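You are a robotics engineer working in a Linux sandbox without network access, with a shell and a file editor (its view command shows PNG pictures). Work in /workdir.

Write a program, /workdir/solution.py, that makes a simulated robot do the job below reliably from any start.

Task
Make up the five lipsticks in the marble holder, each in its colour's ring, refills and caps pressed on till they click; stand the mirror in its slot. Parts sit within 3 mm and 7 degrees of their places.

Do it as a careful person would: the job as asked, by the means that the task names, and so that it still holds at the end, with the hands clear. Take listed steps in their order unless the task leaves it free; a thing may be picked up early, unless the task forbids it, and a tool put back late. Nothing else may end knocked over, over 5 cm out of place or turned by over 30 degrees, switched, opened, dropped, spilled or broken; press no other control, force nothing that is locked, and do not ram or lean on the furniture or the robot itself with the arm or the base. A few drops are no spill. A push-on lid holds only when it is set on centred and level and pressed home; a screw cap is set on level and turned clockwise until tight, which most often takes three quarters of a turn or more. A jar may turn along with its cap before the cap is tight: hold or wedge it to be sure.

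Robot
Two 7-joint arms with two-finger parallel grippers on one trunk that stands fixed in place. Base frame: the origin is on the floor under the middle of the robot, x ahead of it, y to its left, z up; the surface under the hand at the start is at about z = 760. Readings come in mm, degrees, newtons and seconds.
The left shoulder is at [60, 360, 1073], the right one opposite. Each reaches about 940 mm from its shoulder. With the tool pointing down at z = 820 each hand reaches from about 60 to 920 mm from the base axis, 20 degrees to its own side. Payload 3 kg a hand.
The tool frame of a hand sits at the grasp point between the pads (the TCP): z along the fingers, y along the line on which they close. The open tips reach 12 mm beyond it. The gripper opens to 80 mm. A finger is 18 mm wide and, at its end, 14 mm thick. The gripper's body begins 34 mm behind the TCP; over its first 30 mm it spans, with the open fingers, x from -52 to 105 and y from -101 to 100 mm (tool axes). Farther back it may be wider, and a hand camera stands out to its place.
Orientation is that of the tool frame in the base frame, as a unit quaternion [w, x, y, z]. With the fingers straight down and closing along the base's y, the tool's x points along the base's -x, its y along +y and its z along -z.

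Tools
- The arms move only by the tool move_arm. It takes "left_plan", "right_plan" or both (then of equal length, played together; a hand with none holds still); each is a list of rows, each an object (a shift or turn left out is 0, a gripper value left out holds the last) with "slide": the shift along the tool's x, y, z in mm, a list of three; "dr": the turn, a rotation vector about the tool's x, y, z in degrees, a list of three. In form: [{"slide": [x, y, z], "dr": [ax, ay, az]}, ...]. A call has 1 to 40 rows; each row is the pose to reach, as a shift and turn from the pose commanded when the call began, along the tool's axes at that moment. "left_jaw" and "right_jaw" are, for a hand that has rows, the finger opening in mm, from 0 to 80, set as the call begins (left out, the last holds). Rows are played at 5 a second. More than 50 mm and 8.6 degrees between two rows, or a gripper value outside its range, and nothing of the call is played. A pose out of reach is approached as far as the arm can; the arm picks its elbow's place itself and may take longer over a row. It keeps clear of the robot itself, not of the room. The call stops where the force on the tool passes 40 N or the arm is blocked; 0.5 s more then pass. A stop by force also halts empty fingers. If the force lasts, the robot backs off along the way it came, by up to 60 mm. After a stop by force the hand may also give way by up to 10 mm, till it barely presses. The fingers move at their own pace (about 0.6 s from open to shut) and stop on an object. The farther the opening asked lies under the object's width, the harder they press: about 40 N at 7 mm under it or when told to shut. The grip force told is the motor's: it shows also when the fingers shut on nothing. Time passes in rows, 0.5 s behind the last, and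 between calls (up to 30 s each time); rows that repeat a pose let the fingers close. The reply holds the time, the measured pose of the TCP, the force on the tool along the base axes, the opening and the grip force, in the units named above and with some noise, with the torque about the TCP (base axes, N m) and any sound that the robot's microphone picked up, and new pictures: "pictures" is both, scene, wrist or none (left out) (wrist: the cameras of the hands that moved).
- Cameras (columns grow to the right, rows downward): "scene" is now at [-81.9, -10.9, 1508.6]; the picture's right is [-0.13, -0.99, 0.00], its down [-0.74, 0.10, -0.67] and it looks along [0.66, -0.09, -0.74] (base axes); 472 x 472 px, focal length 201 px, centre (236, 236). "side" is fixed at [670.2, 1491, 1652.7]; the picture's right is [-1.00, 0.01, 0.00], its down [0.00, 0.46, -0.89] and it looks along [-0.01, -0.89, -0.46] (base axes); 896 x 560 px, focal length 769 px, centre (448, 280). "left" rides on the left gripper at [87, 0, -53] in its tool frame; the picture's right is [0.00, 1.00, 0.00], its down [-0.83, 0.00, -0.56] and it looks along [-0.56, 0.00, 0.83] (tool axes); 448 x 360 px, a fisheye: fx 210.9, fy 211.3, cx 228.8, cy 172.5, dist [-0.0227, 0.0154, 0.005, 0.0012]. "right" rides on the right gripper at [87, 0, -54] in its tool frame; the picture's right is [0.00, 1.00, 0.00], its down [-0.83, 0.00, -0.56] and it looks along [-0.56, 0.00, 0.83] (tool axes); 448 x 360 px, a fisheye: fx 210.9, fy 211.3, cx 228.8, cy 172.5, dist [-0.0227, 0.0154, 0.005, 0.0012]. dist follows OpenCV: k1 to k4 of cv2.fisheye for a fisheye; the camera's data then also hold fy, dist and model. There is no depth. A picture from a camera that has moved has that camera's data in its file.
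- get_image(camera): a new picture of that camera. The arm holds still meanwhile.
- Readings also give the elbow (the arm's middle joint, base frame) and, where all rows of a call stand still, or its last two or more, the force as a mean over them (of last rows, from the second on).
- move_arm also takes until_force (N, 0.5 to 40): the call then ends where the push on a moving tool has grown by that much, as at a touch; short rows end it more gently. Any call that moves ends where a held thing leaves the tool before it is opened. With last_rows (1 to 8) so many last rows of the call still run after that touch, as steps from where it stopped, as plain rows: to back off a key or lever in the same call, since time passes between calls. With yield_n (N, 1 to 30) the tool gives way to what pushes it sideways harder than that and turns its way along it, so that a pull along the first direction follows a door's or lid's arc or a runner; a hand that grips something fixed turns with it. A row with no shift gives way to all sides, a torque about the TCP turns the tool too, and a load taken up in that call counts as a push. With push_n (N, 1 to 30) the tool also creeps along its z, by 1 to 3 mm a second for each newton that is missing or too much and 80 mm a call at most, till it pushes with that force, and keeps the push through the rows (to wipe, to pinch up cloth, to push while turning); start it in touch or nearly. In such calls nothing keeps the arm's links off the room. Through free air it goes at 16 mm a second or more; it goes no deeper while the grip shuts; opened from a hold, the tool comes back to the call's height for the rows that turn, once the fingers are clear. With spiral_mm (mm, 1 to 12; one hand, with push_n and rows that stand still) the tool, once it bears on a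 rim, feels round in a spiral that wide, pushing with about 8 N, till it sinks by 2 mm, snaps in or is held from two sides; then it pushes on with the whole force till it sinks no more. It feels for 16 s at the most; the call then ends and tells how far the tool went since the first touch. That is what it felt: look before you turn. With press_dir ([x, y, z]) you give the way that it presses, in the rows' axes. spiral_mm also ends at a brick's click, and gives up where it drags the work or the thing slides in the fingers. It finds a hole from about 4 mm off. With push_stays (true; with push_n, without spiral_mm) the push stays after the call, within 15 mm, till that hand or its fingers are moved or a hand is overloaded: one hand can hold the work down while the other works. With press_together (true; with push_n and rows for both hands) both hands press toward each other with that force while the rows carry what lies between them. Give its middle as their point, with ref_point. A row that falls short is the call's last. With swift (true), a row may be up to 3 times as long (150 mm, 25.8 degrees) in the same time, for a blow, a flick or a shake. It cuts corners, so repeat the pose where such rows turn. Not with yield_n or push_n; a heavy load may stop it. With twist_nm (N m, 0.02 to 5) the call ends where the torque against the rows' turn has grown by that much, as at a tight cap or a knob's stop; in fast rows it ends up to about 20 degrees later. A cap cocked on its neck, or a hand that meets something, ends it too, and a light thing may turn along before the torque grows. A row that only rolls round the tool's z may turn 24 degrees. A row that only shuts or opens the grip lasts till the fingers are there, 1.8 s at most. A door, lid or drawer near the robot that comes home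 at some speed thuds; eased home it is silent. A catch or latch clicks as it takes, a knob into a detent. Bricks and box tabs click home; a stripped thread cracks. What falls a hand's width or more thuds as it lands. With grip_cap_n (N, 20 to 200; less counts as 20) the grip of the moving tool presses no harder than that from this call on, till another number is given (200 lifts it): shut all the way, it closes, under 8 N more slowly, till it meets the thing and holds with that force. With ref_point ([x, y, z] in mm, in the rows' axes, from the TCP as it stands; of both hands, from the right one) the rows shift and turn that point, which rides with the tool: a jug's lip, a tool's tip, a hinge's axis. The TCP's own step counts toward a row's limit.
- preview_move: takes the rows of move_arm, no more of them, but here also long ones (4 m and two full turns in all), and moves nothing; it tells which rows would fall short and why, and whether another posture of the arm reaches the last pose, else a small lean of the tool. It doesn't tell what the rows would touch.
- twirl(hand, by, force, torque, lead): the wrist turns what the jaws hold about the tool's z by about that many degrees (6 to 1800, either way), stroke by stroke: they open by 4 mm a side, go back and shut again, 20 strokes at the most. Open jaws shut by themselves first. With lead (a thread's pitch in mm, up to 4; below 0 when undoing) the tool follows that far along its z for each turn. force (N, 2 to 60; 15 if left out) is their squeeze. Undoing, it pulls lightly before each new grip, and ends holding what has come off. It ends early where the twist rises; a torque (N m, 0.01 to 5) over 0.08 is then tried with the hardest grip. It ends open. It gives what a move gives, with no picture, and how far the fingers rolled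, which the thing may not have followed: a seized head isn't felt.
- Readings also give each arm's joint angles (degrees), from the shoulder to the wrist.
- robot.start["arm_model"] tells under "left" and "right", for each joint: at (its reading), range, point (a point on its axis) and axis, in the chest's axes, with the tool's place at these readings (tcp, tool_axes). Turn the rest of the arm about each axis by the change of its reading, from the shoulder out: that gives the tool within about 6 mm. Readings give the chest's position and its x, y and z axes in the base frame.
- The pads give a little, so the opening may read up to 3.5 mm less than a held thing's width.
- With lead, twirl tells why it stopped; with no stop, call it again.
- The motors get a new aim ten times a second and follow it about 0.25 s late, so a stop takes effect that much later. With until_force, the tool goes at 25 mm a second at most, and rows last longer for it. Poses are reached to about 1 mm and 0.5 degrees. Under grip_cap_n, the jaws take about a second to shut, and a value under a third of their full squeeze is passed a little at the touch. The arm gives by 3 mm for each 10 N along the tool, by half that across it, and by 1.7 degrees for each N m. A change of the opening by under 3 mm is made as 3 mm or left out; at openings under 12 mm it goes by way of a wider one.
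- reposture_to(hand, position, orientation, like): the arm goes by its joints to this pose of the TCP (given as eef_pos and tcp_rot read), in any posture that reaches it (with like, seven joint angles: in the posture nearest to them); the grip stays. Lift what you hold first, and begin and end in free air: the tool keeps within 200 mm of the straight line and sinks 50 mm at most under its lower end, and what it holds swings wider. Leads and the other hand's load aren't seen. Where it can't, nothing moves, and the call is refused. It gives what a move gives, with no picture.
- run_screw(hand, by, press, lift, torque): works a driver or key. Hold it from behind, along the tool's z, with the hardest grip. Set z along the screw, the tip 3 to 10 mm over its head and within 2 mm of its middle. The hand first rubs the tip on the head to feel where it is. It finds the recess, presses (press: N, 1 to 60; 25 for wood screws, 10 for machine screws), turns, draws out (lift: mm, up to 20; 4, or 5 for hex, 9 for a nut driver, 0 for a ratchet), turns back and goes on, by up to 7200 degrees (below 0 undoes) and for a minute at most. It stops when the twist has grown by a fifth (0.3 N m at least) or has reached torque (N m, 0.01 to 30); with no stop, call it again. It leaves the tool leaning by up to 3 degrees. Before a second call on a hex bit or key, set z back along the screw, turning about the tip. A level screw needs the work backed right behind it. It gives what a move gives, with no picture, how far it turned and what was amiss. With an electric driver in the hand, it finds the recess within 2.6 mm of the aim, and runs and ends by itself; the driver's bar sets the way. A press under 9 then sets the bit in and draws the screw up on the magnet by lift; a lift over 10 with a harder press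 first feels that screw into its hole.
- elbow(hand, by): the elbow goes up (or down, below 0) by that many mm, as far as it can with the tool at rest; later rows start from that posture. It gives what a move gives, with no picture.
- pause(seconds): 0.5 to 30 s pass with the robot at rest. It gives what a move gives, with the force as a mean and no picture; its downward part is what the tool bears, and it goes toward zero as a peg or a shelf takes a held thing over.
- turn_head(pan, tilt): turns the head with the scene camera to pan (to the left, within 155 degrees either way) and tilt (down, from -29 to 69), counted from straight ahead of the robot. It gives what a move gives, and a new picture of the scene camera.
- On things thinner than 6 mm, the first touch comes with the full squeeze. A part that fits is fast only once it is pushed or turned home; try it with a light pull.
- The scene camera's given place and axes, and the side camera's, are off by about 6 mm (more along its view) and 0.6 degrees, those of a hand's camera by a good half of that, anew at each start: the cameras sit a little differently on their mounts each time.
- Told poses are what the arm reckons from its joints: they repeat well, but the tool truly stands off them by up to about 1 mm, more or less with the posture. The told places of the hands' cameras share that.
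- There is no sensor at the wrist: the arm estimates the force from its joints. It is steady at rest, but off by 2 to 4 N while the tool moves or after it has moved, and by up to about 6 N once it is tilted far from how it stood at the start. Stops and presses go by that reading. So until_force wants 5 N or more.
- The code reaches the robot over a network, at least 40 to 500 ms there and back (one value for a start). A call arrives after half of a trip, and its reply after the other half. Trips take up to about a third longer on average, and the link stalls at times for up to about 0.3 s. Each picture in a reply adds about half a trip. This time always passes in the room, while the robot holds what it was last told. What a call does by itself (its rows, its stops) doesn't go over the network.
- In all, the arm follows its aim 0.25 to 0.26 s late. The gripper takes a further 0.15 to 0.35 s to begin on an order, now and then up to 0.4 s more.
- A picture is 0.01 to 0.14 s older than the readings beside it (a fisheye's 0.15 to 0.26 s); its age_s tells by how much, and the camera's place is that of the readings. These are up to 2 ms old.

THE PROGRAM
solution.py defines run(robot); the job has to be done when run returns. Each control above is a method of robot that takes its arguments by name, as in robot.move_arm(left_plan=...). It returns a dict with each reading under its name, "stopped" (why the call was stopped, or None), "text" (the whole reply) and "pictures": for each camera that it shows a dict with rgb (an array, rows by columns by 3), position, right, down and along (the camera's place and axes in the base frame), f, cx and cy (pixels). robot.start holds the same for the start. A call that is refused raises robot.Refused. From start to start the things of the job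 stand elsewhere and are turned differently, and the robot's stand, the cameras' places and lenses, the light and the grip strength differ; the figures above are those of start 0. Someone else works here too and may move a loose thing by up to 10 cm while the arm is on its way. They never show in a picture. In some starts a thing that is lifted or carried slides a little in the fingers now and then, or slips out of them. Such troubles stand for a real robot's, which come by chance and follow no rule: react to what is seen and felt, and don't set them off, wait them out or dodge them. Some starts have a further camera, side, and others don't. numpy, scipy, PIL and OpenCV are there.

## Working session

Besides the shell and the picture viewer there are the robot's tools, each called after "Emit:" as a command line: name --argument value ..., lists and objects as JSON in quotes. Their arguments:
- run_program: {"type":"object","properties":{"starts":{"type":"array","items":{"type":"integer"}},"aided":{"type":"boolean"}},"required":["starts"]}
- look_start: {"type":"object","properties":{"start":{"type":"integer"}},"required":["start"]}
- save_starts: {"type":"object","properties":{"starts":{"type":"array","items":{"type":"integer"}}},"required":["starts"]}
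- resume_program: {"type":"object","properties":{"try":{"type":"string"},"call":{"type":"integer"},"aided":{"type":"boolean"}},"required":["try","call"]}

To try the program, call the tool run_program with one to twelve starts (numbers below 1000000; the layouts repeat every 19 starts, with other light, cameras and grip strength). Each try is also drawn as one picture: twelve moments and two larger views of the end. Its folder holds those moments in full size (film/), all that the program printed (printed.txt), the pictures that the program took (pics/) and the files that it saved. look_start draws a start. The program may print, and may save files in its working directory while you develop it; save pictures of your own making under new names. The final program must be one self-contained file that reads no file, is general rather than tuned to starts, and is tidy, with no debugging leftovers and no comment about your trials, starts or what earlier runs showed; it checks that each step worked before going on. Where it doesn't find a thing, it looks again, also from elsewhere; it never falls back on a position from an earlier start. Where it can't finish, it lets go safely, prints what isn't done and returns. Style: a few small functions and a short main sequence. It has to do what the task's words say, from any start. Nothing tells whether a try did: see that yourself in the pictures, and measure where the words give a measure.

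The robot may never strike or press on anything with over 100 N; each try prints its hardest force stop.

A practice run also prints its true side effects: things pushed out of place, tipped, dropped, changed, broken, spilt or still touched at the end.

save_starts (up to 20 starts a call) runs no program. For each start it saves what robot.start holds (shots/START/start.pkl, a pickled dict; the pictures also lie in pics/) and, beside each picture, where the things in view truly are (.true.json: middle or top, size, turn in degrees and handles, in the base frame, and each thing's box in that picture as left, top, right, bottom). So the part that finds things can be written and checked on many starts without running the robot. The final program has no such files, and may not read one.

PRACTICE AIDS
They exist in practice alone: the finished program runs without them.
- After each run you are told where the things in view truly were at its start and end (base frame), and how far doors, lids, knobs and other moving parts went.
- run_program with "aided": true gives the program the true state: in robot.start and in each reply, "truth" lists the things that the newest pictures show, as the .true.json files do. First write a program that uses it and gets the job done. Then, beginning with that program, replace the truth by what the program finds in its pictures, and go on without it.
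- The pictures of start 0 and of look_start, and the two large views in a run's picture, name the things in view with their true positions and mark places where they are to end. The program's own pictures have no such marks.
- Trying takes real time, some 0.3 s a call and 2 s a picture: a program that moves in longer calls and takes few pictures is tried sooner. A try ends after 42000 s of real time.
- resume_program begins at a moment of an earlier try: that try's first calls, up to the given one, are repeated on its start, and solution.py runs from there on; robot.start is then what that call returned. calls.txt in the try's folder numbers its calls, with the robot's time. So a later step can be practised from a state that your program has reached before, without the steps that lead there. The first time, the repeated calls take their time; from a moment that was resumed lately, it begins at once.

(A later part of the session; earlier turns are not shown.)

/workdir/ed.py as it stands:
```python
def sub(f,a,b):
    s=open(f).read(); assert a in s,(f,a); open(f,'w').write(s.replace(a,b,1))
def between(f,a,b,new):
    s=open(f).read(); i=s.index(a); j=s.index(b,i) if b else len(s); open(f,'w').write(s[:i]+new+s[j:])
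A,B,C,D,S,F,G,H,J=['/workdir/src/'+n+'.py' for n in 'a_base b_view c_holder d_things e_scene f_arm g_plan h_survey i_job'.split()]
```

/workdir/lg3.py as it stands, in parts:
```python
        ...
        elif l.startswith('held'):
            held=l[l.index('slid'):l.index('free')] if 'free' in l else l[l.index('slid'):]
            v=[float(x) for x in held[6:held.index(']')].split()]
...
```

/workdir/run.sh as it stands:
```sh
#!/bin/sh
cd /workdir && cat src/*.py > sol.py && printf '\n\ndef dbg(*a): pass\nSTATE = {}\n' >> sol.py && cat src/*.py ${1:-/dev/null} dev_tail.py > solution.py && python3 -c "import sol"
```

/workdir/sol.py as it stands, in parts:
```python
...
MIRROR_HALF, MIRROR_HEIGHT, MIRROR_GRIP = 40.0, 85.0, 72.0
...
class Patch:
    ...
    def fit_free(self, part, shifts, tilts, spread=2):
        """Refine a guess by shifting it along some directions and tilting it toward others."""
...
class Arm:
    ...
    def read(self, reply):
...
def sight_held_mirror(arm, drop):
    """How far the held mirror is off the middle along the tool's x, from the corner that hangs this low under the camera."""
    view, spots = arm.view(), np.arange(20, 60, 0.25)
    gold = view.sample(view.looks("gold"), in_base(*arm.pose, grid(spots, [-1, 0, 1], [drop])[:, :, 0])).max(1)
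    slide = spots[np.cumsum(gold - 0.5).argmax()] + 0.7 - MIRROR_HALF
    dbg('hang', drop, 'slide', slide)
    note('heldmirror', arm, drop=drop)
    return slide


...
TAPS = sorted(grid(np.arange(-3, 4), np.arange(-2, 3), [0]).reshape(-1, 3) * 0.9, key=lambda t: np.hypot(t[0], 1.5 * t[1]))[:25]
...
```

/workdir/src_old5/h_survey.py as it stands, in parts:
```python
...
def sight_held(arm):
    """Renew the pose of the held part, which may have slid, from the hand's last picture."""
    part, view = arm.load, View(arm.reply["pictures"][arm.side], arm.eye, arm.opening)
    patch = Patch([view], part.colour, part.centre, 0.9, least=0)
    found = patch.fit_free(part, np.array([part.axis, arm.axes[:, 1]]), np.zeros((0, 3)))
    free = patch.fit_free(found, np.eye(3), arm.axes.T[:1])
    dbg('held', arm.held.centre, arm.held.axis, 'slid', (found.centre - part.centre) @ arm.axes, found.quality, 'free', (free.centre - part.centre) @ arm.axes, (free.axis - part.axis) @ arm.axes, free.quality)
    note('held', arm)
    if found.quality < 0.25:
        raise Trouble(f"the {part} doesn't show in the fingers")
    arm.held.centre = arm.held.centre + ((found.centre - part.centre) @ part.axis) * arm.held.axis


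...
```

Emit:
resume_program --try "023_start39" --call 809

```text
start 39: the program ran to its end; ended at 2291 s after 99 calls; force stops 0; side effects: none; picture: runs/025_start39/film.png
truly, at the start (base frame, mm): lipstick holder middle [531.0, 23.0, 773.0], turned -91.0 degrees; red lipstick case middle [479.0, 478.0, 780.0], turned -147.0 degrees; pink lipstick case middle [492.0, -275.0, 785.0], turned -90.0 degrees; orange lipstick case middle [562.0, 322.0, 785.0], turned -132.0 degrees; purple lipstick case middle [615.0, -273.0, 780.0], turned 121.0 degrees; brown lipstick case middle [514.0, 427.0, 785.0], turned -82.0 degrees; two-sided mirror middle [547.0, -275.0, 807.0], turned -90.0 degrees; red lipstick refill middle [559.0, -169.0, 773.0], turned 159.0 degrees; pink lipstick refill middle [408.0, 236.0, 768.0], turned -174.0 degrees; orange lipstick refill middle [525.0, -382.0, 773.0], turned 84.0 degrees; purple lipstick refill middle [405.0, 469.0, 768.0], turned -124.0 degrees; brown lipstick refill middle [525.0, 196.0, 768.0], turned -90.0 degrees; red lipstick cap middle [459.0, 382.0, 776.0], turned 105.0 degrees; pink lipstick cap middle [425.0, -369.0, 776.0], turned 83.0 degrees; orange lipstick cap middle [584.0, 398.0, 776.0], turned 87.0 degrees; purple lipstick cap middle [444.0, -275.0, 776.0], turned -26.0 degrees
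truly, at the end (base frame, mm): lipstick holder middle [531.0, 23.0, 773.0], turned -91.0 degrees; red lipstick case middle [523.0, 111.0, 788.0], turned 132.0 degrees; pink lipstick case middle [521.0, 67.0, 788.0], turned -176.0 degrees; orange lipstick case middle [521.0, 22.0, 788.0], turned 145.0 degrees; purple lipstick case middle [520.0, -21.0, 788.0], turned -139.0 degrees; brown lipstick case middle [519.0, -65.0, 788.0], turned -162.0 degrees; two-sided mirror middle [562.0, 22.0, 810.0], turned -91.0 degrees; red lipstick cap middle [523.0, 111.0, 825.0], turned -169.0 degrees; pink lipstick cap middle [521.0, 67.0, 825.0], turned -180.0 degrees; orange lipstick cap middle [521.0, 22.0, 825.0], turned 173.0 degrees; purple lipstick cap middle [520.0, -21.0, 825.0], turned -170.0 degrees; brown lipstick cap middle [519.0, -65.0, 825.0], turned -180.0 degrees; left lipstick tray middle [515.0, 345.0, 767.0], turned -89.0 degrees; right lipstick tray middle [493.0, -270.0, 769.0], turned -90.0 degrees; nail tip holder middle [657.0, 360.0, 766.0], turned -86.0 degrees; wax pot middle [738.0, -327.0, 794.0], turned -20.0 degrees
truly, parts that move: brush washer button slides from 0 (shut) to 4 (open) mm: -0 at the start, -0 to -0 on the way, -0 at the end; brush washer disc turns from 0 (shut) to 360 (open) degrees: 0 at the start, 0 to 0 on the way, 0 at the end; hair clip drawer slides from 0 (shut) to 343 (open) mm: 0 at the start, 0 to 0 on the way, 0 at the end
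The five lipsticks are made up and the mirror stands in its slot.
```

```bash
cd /workdir && grep -v "^  #\|^    " runs/025_start39/log.txt | cut -c1-150 | sed 's/\] \[.*\] [0-9.]* \[.*\]$/]/' | head -70
```

```text
== mirror
snapshot 0
mirror [ 548.19 -269.62   90.61  765.      0.  ] [-0.05  0.46  0.21  0.    0.  ] 0.68 [ 548.24 -269.39   90.47  764.27    0.88] 0.68
holder [531.06  23.36 268.84] [ 0.04 -0.02  0.  ] 0.9
hang 71.5 slide -0.1
tap [-0.47 -0.38 17.5 ]
tap [-1.45  0.34  0.3 ]
mirror [562.01  21.9   88.38 768.     0.  ] [   0.46   -0.84 -180.46    0.      0.  ] 0.57 [561.96  21.92 268.38 768.09   0.04] 0.57
holder [531.3   23.52 268.89] [0.24 0.16 0.05] 0.89
--- again 2.2
mirror [561.93  21.26  89.43 768.     0.  ] [-0.08 -0.63  1.06  0.    0.  ] 0.61 [561.87  20.34  89.34 769.69   1.44] 0.62
holder [531.36  23.61 268.88] [ 0.06  0.09 -0.01] 0.91
hang 72.5 slide -0.85
tap [ 0.77  0.07 -0.4 ]
--- again 0
mirror [561.94  23.4   88.72 768.     0.  ] [   0.08    0.39 -180.17    0.      0.  ] 0.58 [561.88  23.71 268.6  768.41   0.52] 0.58
holder [531.27  23.41 268.7 ] [-0.09 -0.2  -0.18] 0.91
hang 72.7 slide -0.35
tap [-0.65 -0.93 -0.1 ]
--- again 0
mirror [562.34  22.36  88.92 768.     0.  ] [   0.57   -0.36 -179.78    0.      0.  ] 0.63 [562.22  22.03 269.11 768.16  -1.42] 0.63
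holder [531.24  22.96 269.02] [-0.04 -0.46  0.32] 0.91
hang 72.2 slide -0.35
tap [-0.01  0.23 -0.3 ]
== mirror
snapshot 1
mirror [561.4   22.01  88.54 768.     0.  ] [  -0.34   -0.42 -180.48    0.      0.  ] 0.56 [561.32  22.3  268.38 768.25   0.28] 0.57
holder [529.85  23.35 268.66] [-1.38  0.4  -0.36] 0.91
cpu 3.95
```

```bash
cd /workdir && python3 - <<'E'
from ed import *
sub(H,"+ 0.4 - MIRROR_HALF","+ 0.7 - MIRROR_HALF")
sub(H,"    free = patch.fit_free(found, np.eye(3), arm.axes.T[:1])\n","")
sub(H,", 'free', (free.centre - part.centre) @ arm.axes, (free.axis - part.axis) @ arm.axes, free.quality)",")")
E
./run.sh && python3 -m pyflakes sol.py 2>/dev/null | head
```

```text
(no output)
```

Emit:
run_program --starts '[58,69,71,57,61,62,63]'

```text
start 58: the program ran to its end; ended at 2151 s after 809 calls; force stops 0; side effects: none; picture: runs/026_start58/film.png
truly, at the start (base frame, mm): lipstick holder middle [531.0, 23.0, 773.0], turned -91.0 degrees; red lipstick case middle [479.0, 478.0, 780.0], turned -147.0 degrees; pink lipstick case middle [492.0, -275.0, 785.0], turned -90.0 degrees; orange lipstick case middle [562.0, 322.0, 785.0], turned -132.0 degrees; purple lipstick case middle [615.0, -273.0, 780.0], turned 121.0 degrees; brown lipstick case middle [514.0, 427.0, 785.0], turned -82.0 degrees; two-sided mirror middle [547.0, -275.0, 807.0], turned -90.0 degrees; red lipstick refill middle [559.0, -169.0, 773.0], turned 159.0 degrees; pink lipstick refill middle [408.0, 236.0, 768.0], turned -174.0 degrees; orange lipstick refill middle [525.0, -382.0, 773.0], turned 84.0 degrees; purple lipstick refill middle [405.0, 469.0, 768.0], turned -124.0 degrees; brown lipstick refill middle [525.0, 196.0, 768.0], turned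 -90.0 degrees; red lipstick cap middle [459.0, 382.0, 776.0], turned 105.0 degrees; pink lipstick cap middle [425.0, -369.0, 776.0], turned 83.0 degrees; orange lipstick cap middle [584.0, 398.0, 776.0], turned 87.0 degrees; purple lipstick cap middle [444.0, -275.0, 776.0], turned -26.0 degrees
truly, at the end (base frame, mm): lipstick holder middle [531.0, 23.0, 773.0], turned -91.0 degrees; red lipstick case middle [524.0, 111.0, 788.0], turned 135.0 degrees; pink lipstick case middle [523.0, 67.0, 788.0], turned -170.0 degrees; orange lipstick case middle [521.0, 24.0, 788.0], turned 145.0 degrees; purple lipstick case middle [520.0, -21.0, 788.0], turned -145.0 degrees; brown lipstick case middle [519.0, -65.0, 788.0], turned -162.0 degrees; two-sided mirror middle [562.0, 21.0, 810.0], turned -92.0 degrees; red lipstick refill middle [524.0, 111.0, 822.0], turned -169.0 degrees; pink lipstick refill middle [523.0, 67.0, 822.0], turned 169.0 degrees; brown lipstick refill middle [519.0, -65.0, 822.0], turned -78.0 degrees; red lipstick cap middle [524.0, 111.0, 825.0], turned -180.0 degrees; pink lipstick cap middle [523.0, 67.0, 825.0], turned 30.0 degrees; orange lipstick cap middle [521.0, 24.0, 825.0], turned 180.0 degrees; purple lipstick cap middle [520.0, -21.0, 825.0], turned -163.0 degrees; brown lipstick cap middle [519.0, -65.0, 825.0], turned -180.0 degrees; left lipstick tray middle [513.0, 341.0, 767.0], turned -90.0 degrees
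The five lipsticks are made up and the mirror stands in its slot.

start 69: the program ran to its end; ended at 1712 s after 723 calls; force stops 0; side effects: none; picture: runs/026_start69/film.png
truly, at the start (base frame, mm): lipstick holder middle [518.0, -34.0, 773.0], turned -58.0 degrees; red lipstick case middle [563.0, 428.0, 780.0], turned 135.0 degrees; pink lipstick case middle [560.0, -262.0, 785.0], turned 94.0 degrees; orange lipstick case middle [550.0, 334.0, 785.0], turned 87.0 degrees; purple lipstick case middle [581.0, -326.0, 785.0], turned -143.0 degrees; brown lipstick case middle [594.0, 254.0, 785.0], turned -10.0 degrees; two-sided mirror middle [624.0, -316.0, 807.0], turned -85.0 degrees; red lipstick refill middle [589.0, -219.0, 773.0], turned -77.0 degrees; pink lipstick refill middle [670.0, 342.0, 768.0], turned -19.0 degrees; orange lipstick refill middle [500.0, -367.0, 773.0], turned -2.0 degrees; purple lipstick refill middle [458.0, 411.0, 768.0], turned -156.0 degrees; brown lipstick refill middle [606.0, 182.0, 773.0], turned 158.0 degrees; red lipstick cap middle [503.0, 335.0, 776.0], turned -136.0 degrees; pink lipstick cap middle [518.0, -305.0, 776.0], turned -5.0 degrees; orange lipstick cap middle [674.0, 184.0, 771.0], turned 70.0 degrees; purple lipstick cap middle [652.0, -403.0, 776.0], turned -85.0 degrees
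truly, at the end (base frame, mm): lipstick holder middle [518.0, -34.0, 773.0], turned -59.0 degrees; red lipstick case middle [464.0, 36.0, 788.0], turned 88.0 degrees; pink lipstick case middle [487.0, -1.0, 788.0], turned -93.0 degrees; orange lipstick case middle [510.0, -39.0, 788.0], turned 43.0 degrees; purple lipstick case middle [533.0, -76.0, 788.0], turned 154.0 degrees; brown lipstick case middle [556.0, -114.0, 788.0], turned -55.0 degrees; two-sided mirror middle [545.0, -18.0, 810.0], turned -59.0 degrees; red lipstick refill middle [464.0, 36.0, 822.0], turned -142.0 degrees; pink lipstick refill middle [487.0, -1.0, 822.0], turned 130.0 degrees; orange lipstick refill middle [510.0, -39.0, 822.0], turned 74.0 degrees; purple lipstick refill middle [533.0, -76.0, 822.0], turned -137.0 degrees; brown lipstick refill middle [556.0, -114.0, 822.0], turned -162.0 degrees; red lipstick cap middle [464.0, 36.0, 825.0], turned -150.0 degrees; pink lipstick cap middle [487.0, -1.0, 825.0], turned -150.0 degrees; orange lipstick cap middle [510.0, -39.0, 825.0], turned -160.0 degrees; purple lipstick cap middle [533.0, -76.0, 825.0], turned -126.0 degrees
Trouble: the fingers missed the orange refill.
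The five lipsticks are made up and the mirror stands in its slot.

start 71: the program ran to its end; ended at 1644 s after 713 calls; force stops 0; side effects: none; picture: runs/026_start71/film.png
truly, at the start (base frame, mm): lipstick holder middle [481.0, 63.0, 773.0], turned 83.0 degrees; red lipstick case middle [412.0, 478.0, 780.0], turned -109.0 degrees; pink lipstick case middle [577.0, -380.0, 785.0], turned -72.0 degrees; orange lipstick case middle [483.0, 381.0, 785.0], turned 49.0 degrees; purple lipstick case middle [564.0, -141.0, 780.0], turned -173.0 degrees; brown lipstick case middle [570.0, 257.0, 785.0], turned 140.0 degrees; two-sided mirror middle [568.0, -280.0, 807.0], turned -90.0 degrees; red lipstick refill middle [536.0, -372.0, 773.0], turned -9.0 degrees; pink lipstick refill middle [550.0, 463.0, 788.0], turned -15.0 degrees; orange lipstick refill middle [450.0, -217.0, 773.0], turned 42.0 degrees; purple lipstick refill middle [571.0, 387.0, 773.0], turned 171.0 degrees; brown lipstick refill middle [543.0, 352.0, 773.0], turned 26.0 degrees; red lipstick cap middle [480.0, 324.0, 776.0], turned 45.0 degrees; pink lipstick cap middle [498.0, -241.0, 776.0], turned 60.0 degrees; orange lipstick cap middle [592.0, 302.0, 776.0], turned -82.0 degrees; purple lipstick cap middle [517.0, -319.0, 776.0], turned -10.0 degrees
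truly, at the end (base frame, mm): lipstick holder middle [481.0, 63.0, 773.0], turned 83.0 degrees; red lipstick case middle [481.0, -25.0, 788.0], turned 163.0 degrees; pink lipstick case middle [485.0, 18.0, 788.0], turned 113.0 degrees; orange lipstick case middle [490.0, 62.0, 788.0], turned -6.0 degrees; purple lipstick case middle [496.0, 105.0, 788.0], turned -129.0 degrees; brown lipstick case middle [500.0, 149.0, 788.0], turned 49.0 degrees; two-sided mirror middle [450.0, 66.0, 810.0], turned -97.0 degrees; red lipstick refill middle [481.0, -25.0, 822.0], turned 162.0 degrees; pink lipstick refill middle [485.0, 18.0, 822.0], turned -107.0 degrees; orange lipstick refill middle [490.0, 62.0, 822.0], turned -177.0 degrees; purple lipstick refill middle [496.0, 105.0, 822.0], turned -175.0 degrees; brown lipstick refill middle [500.0, 149.0, 822.0], turned 166.0 degrees; red lipstick cap middle [481.0, -25.0, 825.0], turned 175.0 degrees; pink lipstick cap middle [485.0, 18.0, 825.0], turned -141.0 degrees; orange lipstick cap middle [490.0, 62.0, 825.0], turned 177.0 degrees; purple lipstick cap middle [496.0, 105.0, 825.0], turned 174.0 degrees
Trouble: the fingers missed the purple refill.
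Trouble: the right hand fell short.
The five lipsticks are made up and the mirror stands in its slot.

start 57: the program ran to its end; ended at 1824 s after 749 calls; force stops 0; side effects: none; picture: runs/026_start57/film.png
truly, at the start (base frame, mm): lipstick holder middle [543.0, -139.0, 773.0], turned 148.0 degrees; red lipstick case middle [525.0, 207.0, 785.0], turned -147.0 degrees; pink lipstick case middle [666.0, -489.0, 780.0], turned -96.0 degrees; orange lipstick case middle [600.0, 182.0, 785.0], turned -158.0 degrees; purple lipstick case middle [511.0, -524.0, 785.0], turned 88.0 degrees; brown lipstick case middle [603.0, 236.0, 785.0], turned 25.0 degrees; two-sided mirror middle [596.0, -426.0, 807.0], turned -96.0 degrees; red lipstick refill middle [482.0, -519.0, 773.0], turned 40.0 degrees; pink lipstick refill middle [662.0, 277.0, 768.0], turned -9.0 degrees; orange lipstick refill middle [588.0, -322.0, 773.0], turned -61.0 degrees; purple lipstick refill middle [485.0, 238.0, 773.0], turned 2.0 degrees; brown lipstick refill middle [460.0, 178.0, 768.0], turned -159.0 degrees; red lipstick cap middle [579.0, 391.0, 771.0], turned -163.0 degrees; pink lipstick cap middle [479.0, -373.0, 776.0], turned 63.0 degrees; orange lipstick cap middle [649.0, 343.0, 771.0], turned 86.0 degrees; purple lipstick cap middle [584.0, -498.0, 776.0], turned -125.0 degrees
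truly, at the end (base frame, mm): lipstick holder middle [543.0, -139.0, 773.0], turned 148.0 degrees; red lipstick case middle [623.0, -178.0, 788.0], turned -153.0 degrees; pink lipstick case middle [586.0, -153.0, 788.0], turned 46.0 degrees; orange lipstick case middle [548.0, -131.0, 788.0], turned 177.0 degrees; purple lipstick case middle [511.0, -107.0, 788.0], turned -37.0 degrees; brown lipstick case middle [474.0, -84.0, 788.0], turned 1.0 degrees; two-sided mirror middle [527.0, -166.0, 810.0], turned -33.0 degrees; red lipstick refill middle [623.0, -178.0, 822.0], turned 49.0 degrees; pink lipstick refill middle [586.0, -153.0, 822.0], turned -156.0 degrees; orange lipstick refill middle [548.0, -131.0, 822.0], turned -134.0 degrees; purple lipstick refill middle [511.0, -107.0, 822.0], turned -159.0 degrees; brown lipstick refill middle [474.0, -84.0, 822.0], turned -127.0 degrees; red lipstick cap middle [623.0, -178.0, 825.0], turned -125.0 degrees; pink lipstick cap middle [586.0, -153.0, 825.0], turned -114.0 degrees; orange lipstick cap middle [548.0, -131.0, 825.0], turned -35.0 degrees; purple lipstick cap middle [511.0, -107.0, 825.0], turned -125.0 degrees
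The five lipsticks are made up and the mirror stands in its slot.

start 61: the program ran to its end; ended at 1733 s after 746 calls; force stops 0; side effects: none; picture: runs/026_start61/film.png
truly, at the start (base frame, mm): lipstick holder middle [588.0, -66.0, 773.0], turned 86.0 degrees; red lipstick case middle [596.0, 339.0, 785.0], turned -166.0 degrees; pink lipstick case middle [717.0, -247.0, 780.0], turned -1.0 degrees; orange lipstick case middle [650.0, 263.0, 785.0], turned 61.0 degrees; purple lipstick case middle [554.0, -359.0, 785.0], turned 12.0 degrees; brown lipstick case middle [572.0, 194.0, 785.0], turned 21.0 degrees; two-sided mirror middle [668.0, -380.0, 807.0], turned -90.0 degrees; red lipstick refill middle [497.0, -393.0, 768.0], turned 135.0 degrees; pink lipstick refill middle [511.0, 178.0, 768.0], turned -103.0 degrees; orange lipstick refill middle [498.0, -487.0, 768.0], turned 89.0 degrees; purple lipstick refill middle [653.0, 375.0, 768.0], turned 0.0 degrees; brown lipstick refill middle [737.0, 355.0, 768.0], turned -66.0 degrees; red lipstick cap middle [615.0, 198.0, 776.0], turned 162.0 degrees; pink lipstick cap middle [502.0, -452.0, 771.0], turned -4.0 degrees; orange lipstick cap middle [531.0, 95.0, 771.0], turned 167.0 degrees; purple lipstick cap middle [728.0, -425.0, 771.0], turned -95.0 degrees
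truly, at the end (base frame, mm): lipstick holder middle [588.0, -66.0, 773.0], turned 86.0 degrees; red lipstick case middle [592.0, -155.0, 788.0], turned 106.0 degrees; pink lipstick case middle [595.0, -110.0, 788.0], turned 74.0 degrees; orange lipstick case middle [598.0, -67.0, 788.0], turned -23.0 degrees; purple lipstick case middle [602.0, -23.0, 788.0], turned 106.0 degrees; brown lipstick case middle [604.0, 21.0, 788.0], turned -76.0 degrees; two-sided mirror middle [557.0, -64.0, 810.0], turned -95.0 degrees; red lipstick refill middle [592.0, -155.0, 822.0], turned -174.0 degrees; pink lipstick refill middle [595.0, -110.0, 822.0], turned 167.0 degrees; orange lipstick refill middle [598.0, -67.0, 822.0], turned -175.0 degrees; purple lipstick refill middle [602.0, -23.0, 822.0], turned -174.0 degrees; brown lipstick refill middle [604.0, 21.0, 822.0], turned 169.0 degrees; red lipstick cap middle [592.0, -155.0, 825.0], turned 29.0 degrees; pink lipstick cap middle [595.0, -110.0, 825.0], turned -156.0 degrees; orange lipstick cap middle [598.0, -67.0, 825.0], turned 161.0 degrees; purple lipstick cap middle [602.0, -23.0, 825.0], turned -144.0 degrees
Trouble: the fingers missed the red cap.
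The five lipsticks are made up and the mirror stands in its slot.

start 62: the program ran to its end; ended at 2029 s after 767 calls; force stops 0; side effects: none; picture: runs/026_start62/film.png
truly, at the start (base frame, mm): lipstick holder middle [460.0, -14.0, 773.0], turned 16.0 degrees; red lipstick case middle [467.0, 193.0, 785.0], turned -123.0 degrees; pink lipstick case middle [477.0, -241.0, 780.0], turned -162.0 degrees; orange lipstick case middle [416.0, 271.0, 785.0], turned 141.0 degrees; purple lipstick case middle [427.0, -285.0, 785.0], turned -84.0 degrees; brown lipstick case middle [459.0, 376.0, 780.0], turned 29.0 degrees; two-sided mirror middle [518.0, -380.0, 807.0], turned -90.0 degrees; red lipstick refill middle [433.0, -338.0, 773.0], turned 20.0 degrees; pink lipstick refill middle [499.0, 113.0, 773.0], turned 50.0 degrees; orange lipstick refill middle [399.0, -333.0, 773.0], turned -54.0 degrees; purple lipstick refill middle [570.0, 268.0, 768.0], turned -1.0 degrees; brown lipstick refill middle [427.0, 132.0, 773.0], turned 130.0 degrees; red lipstick cap middle [510.0, 291.0, 792.0], turned -90.0 degrees; pink lipstick cap middle [520.0, -454.0, 776.0], turned 135.0 degrees; orange lipstick cap middle [508.0, 148.0, 776.0], turned -161.0 degrees; purple lipstick cap middle [582.0, -457.0, 771.0], turned 83.0 degrees
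truly, at the end (base frame, mm): lipstick holder middle [460.0, -14.0, 773.0], turned 16.0 degrees; red lipstick case middle [378.0, -47.0, 788.0], turned 75.0 degrees; pink lipstick case middle [420.0, -35.0, 788.0], turned -143.0 degrees; orange lipstick case middle [462.0, -24.0, 788.0], turned 96.0 degrees; purple lipstick case middle [505.0, -12.0, 788.0], turned -145.0 degrees; brown lipstick case middle [547.0, 0.0, 788.0], turned -127.0 degrees; two-sided mirror middle [451.0, 16.0, 810.0], turned -164.0 degrees; red lipstick refill middle [378.0, -47.0, 822.0], turned 117.0 degrees; pink lipstick refill middle [420.0, -35.0, 822.0], turned 158.0 degrees; orange lipstick refill middle [462.0, -24.0, 822.0], turned 94.0 degrees; purple lipstick refill middle [505.0, -12.0, 822.0], turned 116.0 degrees; brown lipstick refill middle [547.0, 0.0, 822.0], turned 96.0 degrees; red lipstick cap middle [378.0, -47.0, 825.0], turned 95.0 degrees; pink lipstick cap middle [420.0, -35.0, 825.0], turned 103.0 degrees; orange lipstick cap middle [462.0, -24.0, 825.0], turned 12.0 degrees; purple lipstick cap middle [505.0, -12.0, 825.0], turned 105.0 degrees
Trouble: the right hand was stopped: stopped in row 8 (right hand): the held thing left the tool; the commanded pose is now the measured one.
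The five lipsticks are made up and the mirror stands in its slot.

start 63: the program ran to its end; ended at 2296 s after 1073 calls; force stops 0; side effects: none; picture: runs/026_start63/film.png
truly, at the start (base frame, mm): lipstick holder middle [584.0, -103.0, 773.0], turned -73.0 degrees; red lipstick case middle [659.0, 330.0, 780.0], turned -137.0 degrees; pink lipstick case middle [643.0, -328.0, 785.0], turned 59.0 degrees; orange lipstick case middle [522.0, 146.0, 785.0], turned 175.0 degrees; purple lipstick case middle [638.0, -475.0, 785.0], turned -28.0 degrees; brown lipstick case middle [513.0, 211.0, 785.0], turned -19.0 degrees; two-sided mirror middle [639.0, -405.0, 807.0], turned -83.0 degrees; red lipstick refill middle [455.0, -508.0, 768.0], turned 163.0 degrees; pink lipstick refill middle [592.0, 69.0, 773.0], turned 51.0 degrees; orange lipstick refill middle [576.0, -304.0, 773.0], turned -83.0 degrees; purple lipstick refill middle [616.0, 211.0, 773.0], turned 44.0 degrees; brown lipstick refill middle [501.0, 57.0, 773.0], turned -89.0 degrees; red lipstick cap middle [666.0, 114.0, 771.0], turned -80.0 degrees; pink lipstick cap middle [520.0, -383.0, 776.0], turned -7.0 degrees; orange lipstick cap middle [563.0, 118.0, 776.0], turned 136.0 degrees; purple lipstick cap middle [571.0, -409.0, 776.0], turned -62.0 degrees
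truly, at the end (base frame, mm): lipstick holder middle [584.0, -103.0, 773.0], turned -73.0 degrees; red lipstick case middle [550.0, -21.0, 788.0], turned 163.0 degrees; pink lipstick case middle [562.0, -63.0, 788.0], turned 50.0 degrees; orange lipstick case middle [575.0, -105.0, 788.0], turned 112.0 degrees; purple lipstick case middle [588.0, -147.0, 788.0], turned 52.0 degrees; brown lipstick case middle [601.0, -190.0, 788.0], turned -121.0 degrees; two-sided mirror middle [614.0, -94.0, 810.0], turned -72.0 degrees; red lipstick refill middle [550.0, -21.0, 822.0], turned -27.0 degrees; pink lipstick refill middle [562.0, -63.0, 822.0], turned -119.0 degrees; orange lipstick refill middle [575.0, -105.0, 822.0], turned 168.0 degrees; purple lipstick refill middle [588.0, -147.0, 822.0], turned -176.0 degrees; brown lipstick refill middle [601.0, -190.0, 822.0], turned -152.0 degrees; red lipstick cap middle [550.0, -21.0, 825.0], turned -165.0 degrees; pink lipstick cap middle [562.0, -63.0, 825.0], turned -108.0 degrees; orange lipstick cap middle [575.0, -105.0, 825.0], turned -166.0 degrees; purple lipstick cap middle [588.0, -147.0, 825.0], turned -33.0 degrees
Trouble: the brown case doesn't go in.
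Trouble: the red refill doesn't go in.
Trouble: the purple cap isn't where it was.
The five lipsticks are made up and the mirror stands in its slot.
```

```bash
cd /workdir && sed -i "s/held=l\[l.index('slid'):l.index('free')\] if 'free' in l else/held=l[l.index('slid'):l.index('free')] if 'free' in l else/" lg3.py && python3 lg3.py 026_start58 026_start69 026_start71 026_start57 026_start61 026_start62 026_start63; for s in 58 69 71 57 61 62 63; do echo $s $(grep -c "^seated.*\(refill\|cap\) True" runs/026_start$s/log.txt) $(grep "^cpu" runs/026_start$s/log.txt); done
```

```text
--- 026_start58 15/16 first tap
pink refill pushed l -1.07
brown refill pushed l -1.64
orange refill pushed r -4.72
orange refill pushed r -3.73
orange refill pushed r -2.83
orange refill pushed r -2.14
pink cap passed r -0.56 3 taps [-0.3 0.16 28.36] [-1.7 -0.14 28.65] [0.8 0.06 1.76] .. [0.8 0.06 1.76] slid [0. 0.78 1.06] 0.64
hang 72.2 slide 0.7
--- 026_start69 12/16 first tap
orange case in l -0.69 2 taps [-0.47 0.09 14.27] [-0.56 -0.46 -1.03] .. [-0.56 -0.46 -1.03] slid [0. 0.67 1.13] 0.88
brown case in l -0.69 3 taps [-0.53 -0.09 14.84] [-0.75 -0.11 14.84] [0.12 -0.6 -0.55] .. [0.12 -0.6 -0.55] slid [0.01 0.73 0.75] 0.91
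orange refill moved r -1.87 !the fingers missed the orange refill
pink refill pushed l -1.95
pink cap passed r -0.37 2 taps [-0.16 0.2 26.46] [-1. -0.47 0.07] .. [-1. -0.47 0.07] slid [-0.01 0.85 2.25] 0.63
purple cap passed r -2.5 3 taps [-1. 0.27 28.84] [-0.55 0.3 28.04] [0.3 -0.18 0.84] .. [0.3 -0.18 0.84] slid [-0.01 1.39 1.19] 0.7
hang 72.0 slide -0.55
--- 026_start71 12/16 first tap
red case in l -0.69 9 taps [0.3 0.56 15.36] [-0.36 -0.08 16.17] [0.03 -0.22 15.66] .. [0.41 0.25 0.06] slid [-0. -0.29 0.04] 0.78
brown case in l -0.74 3 taps [0.14 0.1 14.88] [-1.03 0.5 16.08] [0.46 -0.43 -0.62] .. [0.46 -0.43 -0.62] slid [0. -0.64 0.42] 0.89
purple refill moved l -4.1 !the fingers missed the purple refill
purple cap passed r -2.92 2 taps [-0.26 0.62 28.18] [-0.55 0.26 1.47] .. [-0.55 0.26 1.47] slid [-0.01 -0.24 -1.27] 0.64
brown cap passed l -0.42 !the right hand fell short
pink cap passed r -1.41 3 taps [0.19 0.85 28.14] [-2.22 -0.25 29.02] [1.08 0.19 1.25] .. [1.08 0.19 1.25] slid [-0. -0.34 -0.38] 0.6
hang 72.0 slide -0.8
--- 026_start57 15/16 first tap
pink case in r -1.25 7 taps [-3.3 -0.16 14.73] [-3.57 -0.15 14.27] [-3.16 -0.28 14.87] .. [-0.94 0.55 -0.81] slid [0.08 -0.22 0.39] 0.88
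pink refill pushed l -1.64
pink refill pushed l -1.76
hang 84.7 slide -1.05
--- 026_start61 13/16 first tap
red case in l -0.71 4 taps [-0.19 -0.11 14.26] [-0.45 0.32 14.76] [-0.21 -0.31 14.56] .. [0.15 -0.74 -0.64] slid [-0. 0.81 1.14] 0.8
orange case in l -0.71 2 taps [-0.15 0.47 14.01] [-0.75 0.02 -1.49] .. [-0.75 0.02 -1.49] slid [0. 1.1 1.49] 0.81
purple refill pushed l -1.44
red cap passed l -0.25 !the fingers missed the red cap
purple cap moved r -6.86
purple cap passed r -3.0 3 taps [-0.67 0.35 26.82] [-0.76 0.46 26.92] [0.35 -0.24 0.02] .. [0.35 -0.24 0.02] slid [0. 0.24 1.56] 0.69
hang 72.5 slide -1.05
--- 026_start62 15/16 first tap
purple case in r -0.73 !the right hand was stopped: stopped in row 8 (right hand): the
purple case passed r -0.24 slid [-0. -1.59 0.84] 0.47
purple case passed r -0.24 8 taps [1.09 0.08 15.64] [-1.7 0.06 17.65] [1.21 0.01 14.74] .. [0.87 0.44 0.24] slid [-0. -1.59 0.84] 0.47
brown case in l -0.69 slid [0. -1.79 0.69] 0.82
purple refill pushed l -1.67
hang 71.5 slide -0.55
--- 026_start63 11/18 first tap
pink case in r -1.15 3 taps [-0.16 -0.38 15.58] [0.01 0.08 14.78] [0.74 0.46 -0.14] .. [0.74 0.46 -0.14] slid [-0.01 -0.13 0.32] 0.76
purple case in r -2.55 10 taps [-4.19 -0.08 14.69] [-3.3 -0.08 15.92] [-2.16 0.5 17.2] .. [-1.33 0.15 -1.06] slid [0.15 -0.3 0.64] 0.86
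brown case in l -0.83 24 taps [2.01 0.55 16.79] [0.05 -0.56 19.03] [2.97 0.63 16.43] .. [-1.89 -0.52 18.76] slid [0.07 -0.38 -0.99] 0.7
brown case in l -0.83 !the brown case doesn't go in
brown case in l -0.83 14 taps [1.12 -0.89 19.62] [1.22 0.54 18.81] [2.53 0.95 17.81] .. [2.19 0.53 1.18] slid [0.12 -0.32 -1.55] 0.7
red refill passed r -3.09 24 taps [0.1 0.81 7.91] [-1.07 -0.22 8.02] [0.69 0.15 8.01] .. [-2.77 -1.61 7.94] slid [-0.01 -0.15 1.13] 0.92
red refill passed r -3.09 !the red refill doesn't go in
orange refill pushed r -1.81
brown cap passed l -0.41 11 taps [0.23 -0.01 28.58] [0.21 -0.32 29.08] [0.97 0.3 27.87] .. [1.84 0.02 1.67] slid [0. -0.03 -1.49] 0.56
red cap passed l -0.25 2 taps [-1.15 -0.05 26.79] [-1.22 -0.12 0.19] .. [-1.22 -0.12 0.19] slid [0.01 -0.1 0.67] 0.63
purple cap passed r -0.51 !the purple cap isn't where it was
hang 71.2 slide 0.7
58 10 cpu 468.89
69 10 cpu 186.64
71 10 cpu 144.97
57 10 cpu 195.45
61 10 cpu 302.06
62 10 cpu 226.85
63 10 cpu 241.93
```

```bash
cd /workdir && python3 - <<'E'
import re
L=open('runs/026_start63/log.txt').read().split('\n')
def show(start,n=1,maxtaps=26):
    idx=[i for i,l in enumerate(L) if l.startswith(start)][n-1]; k=0; T=[]
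    for j,l in enumerate(L[idx:]):
        if j and l.startswith('=='): break
        l=re.sub(r'\s+',' ',l)
        if l.startswith('tap'):
            if not T: print(re.sub(r'\s+',' ',L[idx+j-1])[:130], l[l.rindex('['):])
            T.append(l[4:l.index(']')+1])
        elif l.startswith(('==','sight','grasp','holder','held','in giver','TROUBLE','seated')):
            if T: print(' '.join(T)); T=[]
            print(l[:170])
            if l.startswith(('TROUBLE','seated')): break
for l in L:
    if l.startswith('calibrated'): print(l)
show('== brown case',1); show('== brown case',2); show('== red refill passed',1); show('== red refill',3); show('== brown cap passed',1)
E
```

```text
calibrated [ 583.22 -101.52  286.54] 0.16 [ 1.87  4.48 -3.92  0.24  0.38  0.28]
calibrated [ 584.6  -102.36  287.24] 0.21 [ 4.38 -0.64 -1.1   0.21 -0.29  0.07]
== brown case in left -0.83 None
sight brown case [512.17 212.48 785.5 ] [0. 0. 1.] moved [-1.69 -0.35 0. ] q 0.59 0.6 0.61 0.6
grasp [127.25 4.04 32.67 0.45 -0. 5.62] -0.83 [512.44 212.12 797.67] -52.75 [-2.45 3.22] 33.24
holder [ 584.05 -101.77 286.55] [-0.52 0.46 -0.6 ] 0.9
held [-0.03 -0. 11.42] [ 0.07 -0. -1. ] slid [ 0.07 -0.38 -0.99] 0.7
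 #181 t382.6 l 22 [599.3, -189.5, 815.8] F [0.2, -2.1, 0.4] w 20.8 30.8 q [ 33 59 19 69 -22 52 -164] {'until_force': 7} stopped in [0. 0. 0.]
[ 2.01 0.55 16.79] [ 0.05 -0.56 19.03] [ 2.97 0.63 16.43] [-0.21 -1.65 19.05] [ 2.03 0.55 17.19] [-0.4 -1.24 18.86] [ 0.58 1.19 18.69] [ 2.15 -0.8 18.19] [ 2.45 1.01 17.67] [-1.34 -0.33 18.72] [ 4.15 0.53 15.85] [-0.84 -1.27 18.59] [-1.18 0.33 18.81] [ 3.17 -0.64 17.72] [ 3.67 1.26 16.98] [-1.78 -0.22 18.75] [ 0.91 -1.33 18.07] [ 1.12 0.82 17.75] [ 4.38 0.61 16.24] [-0.15 -1.35 18.14] [ 0.49 0.97 18.1 ] [ 1.86 -1.1 17.71] [ 2.55 1.16 17.16] [-1.89 -0.52 18.76]
TROUBLE the brown case doesn't go in
== brown case in left -0.83 None
sight brown case [524.06 188.68 785.5 ] [0. 0. 1.] moved [-1.11 -0.21 0. ] q 0.56 0.61 0.67 0.64
grasp [129.7 4.59 32.71 0.21 -0. 5.79] -0.83 [524.2 188.51 797.71] -50.3 [-2.93 3.53] 33.57
holder [ 584.01 -101.3 286.61] [-0.57 1.05 -0.76] 0.89
held [-0.85 0. 11.67] [ 0.08 0. -1. ] slid [ 0.12 -0.32 -1.55] 0.7
 #308 t630.2 l 22 [599.8, -187.5, 818.3] F [0.7, -0.1, -0.3] w 20.8 31.2 q [ 37 57 12 71 -13 50 -169] {'until_force': 7} stopped i [0. 0. 0.]
[ 1.12 -0.89 19.62] [ 1.22 0.54 18.81] [ 2.53 0.95 17.81] [ 1.07 -1.89 19.63] [ 2.14 1.27 17.84] [-0.46 -0.75 19.65] [ 1.48 0.71 18.69] [ 1.69 -1.41 19.08] [ 3.25 0.94 17.05] [-0.84 0.21 19.47] [ 3.5 0.47 16.93] [-0.12 -1.57 19.42] [-0.88 0.64 19.48] [2.19 0.53 1.18]
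seated brown case False
== red refill passed right -3.09 None
sight red refill [ 455.96 -507.49 768.2 ] [-0.31 -0.95 0. ] moved [-2.41 0.73 0. ] q 0.75 0.84 0.84 0.84
grasp [ 90.72 -104.48 5.18 -9.13 0. 5.52] -2.66 [ 461.43 -490.52 777.32] -108.34 [ -3.86 -13.97] 27.44
in giver [-0.3 0.12 1.92] [ 0.02 -0. 0.07] 0.82
holder [ 583.04 -101.38 286.79] [-1.44 0.9 -0.25] 0.86
held [ 0.55 -0. 7.26] [ 0.01 0. -1. ] slid [-0.01 -0.15 1.13] 0.92
 #417 t848.3 l 16 [548.2, -19.5, 838.3] F [-0.2, 0.7, 0.8] w 15.2 31.0 q [ 53 32 -16 111 13 38 -45] {'until_force': 7} stopped in  [ 1.08 -0.54 0. ]
[0.1 0.81 7.91] [-1.07 -0.22 8.02] [0.69 0.15 8.01] [-0.16 -1.32 8.21] [0.14 1.03 8.01] [-0.67 -0.94 8.02] [-0.7 0.7 7.82] [ 0.9 -0.63 7.9 ] [1.21 0.91 8.1 ] [-1.85 -0.43 8.03] [2.26 0.88 8.09] [-1.74 -1.23 8.03] [-2.16 0.73 7.54] [ 1.51 -0.98 8.1 ] [2.26 0.88 8.09] [-2.58 -0.42 7.94] [-0.16 -1.32 8.01] [0.18 1.67 7.91] [ 2.71 -0.04 8.18] [-0.37 -1.69 8.22] [-0.85 2.01 7.92] [ 0.56 -2.06 8.01] [1.21 2.46 8.1 ] [-2.77 -1.61 7.94]
TROUBLE the red refill doesn't go inTraceback (most recent call last):
  File "<stdin>", line 17, in <module>
  File "<stdin>", line 4, in show
IndexError: list index out of range
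```

```bash
cd /workdir && cat > t_taps2.py <<'E'
import glob,re,sys,numpy as np
from sol import TAPS
def vec(s): return np.array([float(x) for x in s.split()])
R=[]
for f in sorted(glob.glob('runs/02[0236789]_start*/log.txt')+glob.glob('runs/03*_start*/log.txt')):
    T=[]; prev=''; cur=None
    for l in open(f):
        if l.startswith('=='): cur=l.split()
        if l.startswith('tap'):
            b=re.findall(r'\[([^\]]*)\]',l); T.append((vec(b[0]),vec(b[2]) if len(b)>2 else np.zeros(3))); side=prev.split()[2]
        if l.startswith(('seated','TROUBLE','hang')):
            if T and len(cur)>3: R.append((f[5:16],cur[2],cur[3],side,len(T),T[0][1],T[-1][0],l.startswith('seated')))
            T=[]
        prev=l
for run in sorted({r[0][:3] for r in R}):
    for k in ('case','refill','cap'):
        n=np.array([r[4] for r in R if r[0][:3]==run and r[1]==k]); print(run,k,len(n),'first %.2f mean %.1f >8: %d'%((n==1).mean(),n.mean(),(n>8).sum()),end=' | ')
    print()
M=[r for r in R if r[0][:3]>='023']
for name,sel in (('no offset',lambda r:not r[5].any()),('offset',lambda r:r[5].any())):
    n=np.array([r[4] for r in M if sel(r)]); print(name,len(n),(n==1).mean().round(2),n.mean().round(2))
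for r in M:
    if r[4]>1 and r[5].any(): print(r[:5],r[5][:2],'tap',TAPS[r[4]-1][:2],r[7])
for k in ('case','refill','cap'):
    for s in 'lr':
        x=np.array([TAPS[r[4]-1][:2]+r[5][:2] for r in R if r[1]==k and r[3]==s and r[4]>1 and r[7]]); 
        if len(x): print(k,s,len(x),x.mean(0).round(2),x.std(0).round(2))
E
python3 t_taps2.py
```

```text
020 case 46 first 0.80 mean 1.4 >8: 0 | 020 refill 42 first 0.98 mean 1.0 >8: 0 | 020 cap 37 first 0.54 mean 2.3 >8: 1 | 
022 case 35 first 0.69 mean 2.6 >8: 4 | 022 refill 34 first 0.94 mean 1.2 >8: 0 | 022 cap 36 first 0.61 mean 2.6 >8: 3 | 
023 case 34 first 0.76 mean 2.3 >8: 2 | 023 refill 34 first 1.00 mean 1.0 >8: 0 | 023 cap 34 first 0.79 mean 1.6 >8: 1 | 
026 case 36 first 0.67 mean 3.1 >8: 4 | 026 refill 36 first 0.97 mean 1.6 >8: 1 | 026 cap 35 first 0.77 mean 1.6 >8: 1 | 
no offset 126 0.85 1.89
offset 83 0.8 1.89
('023_start39', 'cap', 'passed', 'r', 3) [0.54 0.  ] tap [0.9 0. ] True
('023_start40', 'cap', 'passed', 'l', 3) [0.   1.08] tap [0.9 0. ] True
('023_start46', 'case', 'in', 'l', 3) [ 0.54 -0.54] tap [0.9 0. ] True
('023_start46', 'cap', 'passed', 'l', 10) [ 1.08 -0.54] tap [-1.8  0. ] True
('023_start50', 'cap', 'passed', 'r', 3) [-0.54  0.  ] tap [0.9 0. ] True
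('023_start70', 'cap', 'passed', 'l', 3) [0.54 0.  ] tap [0.9 0. ] True
('026_start61', 'case', 'in', 'l', 2) [ 0.   -0.54] tap [-0.9  0. ] True
('026_start61', 'cap', 'passed', 'l', 3) [-0.54 -0.54] tap [0.9 0. ] True
('026_start63', 'case', 'in', 'r', 10) [0.54 0.  ] tap [-1.8  0. ] True
('026_start63', 'refill', 'passed', 'l', 24) [ 1.08 -0.54] tap [-2.7 -0.9] False
('026_start63', 'cap', 'passed', 'r', 11) [-0.54  0.  ] tap [1.8 0. ] True
('026_start63', 'cap', 'passed', 'r', 2) [0.54 0.  ] tap [-0.9  0. ] True
('026_start69', 'case', 'in', 'l', 3) [-0.54  0.  ] tap [0.9 0. ] True
('026_start69', 'cap', 'passed', 'l', 3) [-0.54  0.  ] tap [0.9 0. ] True
('026_start71', 'case', 'in', 'l', 3) [0.54 0.54] tap [0.9 0. ] True
('026_start71', 'cap', 'passed', 'l', 2) [1.08 0.54] tap [-0.9  0. ] True
('026_start71', 'cap', 'passed', 'l', 3) [0.54 0.54] tap [0.9 0. ] True
case l 24 [0.55 0.05] [0.85 0.71]
case r 15 [-0.38  0.18] [0.94 0.36]
refill l 3 [0.6 0.3] [0.42 0.42]
cap l 24 [0.35 0.16] [0.79 0.42]
cap r 20 [ 0.68 -0.04] [0.79 0.2 ]
```

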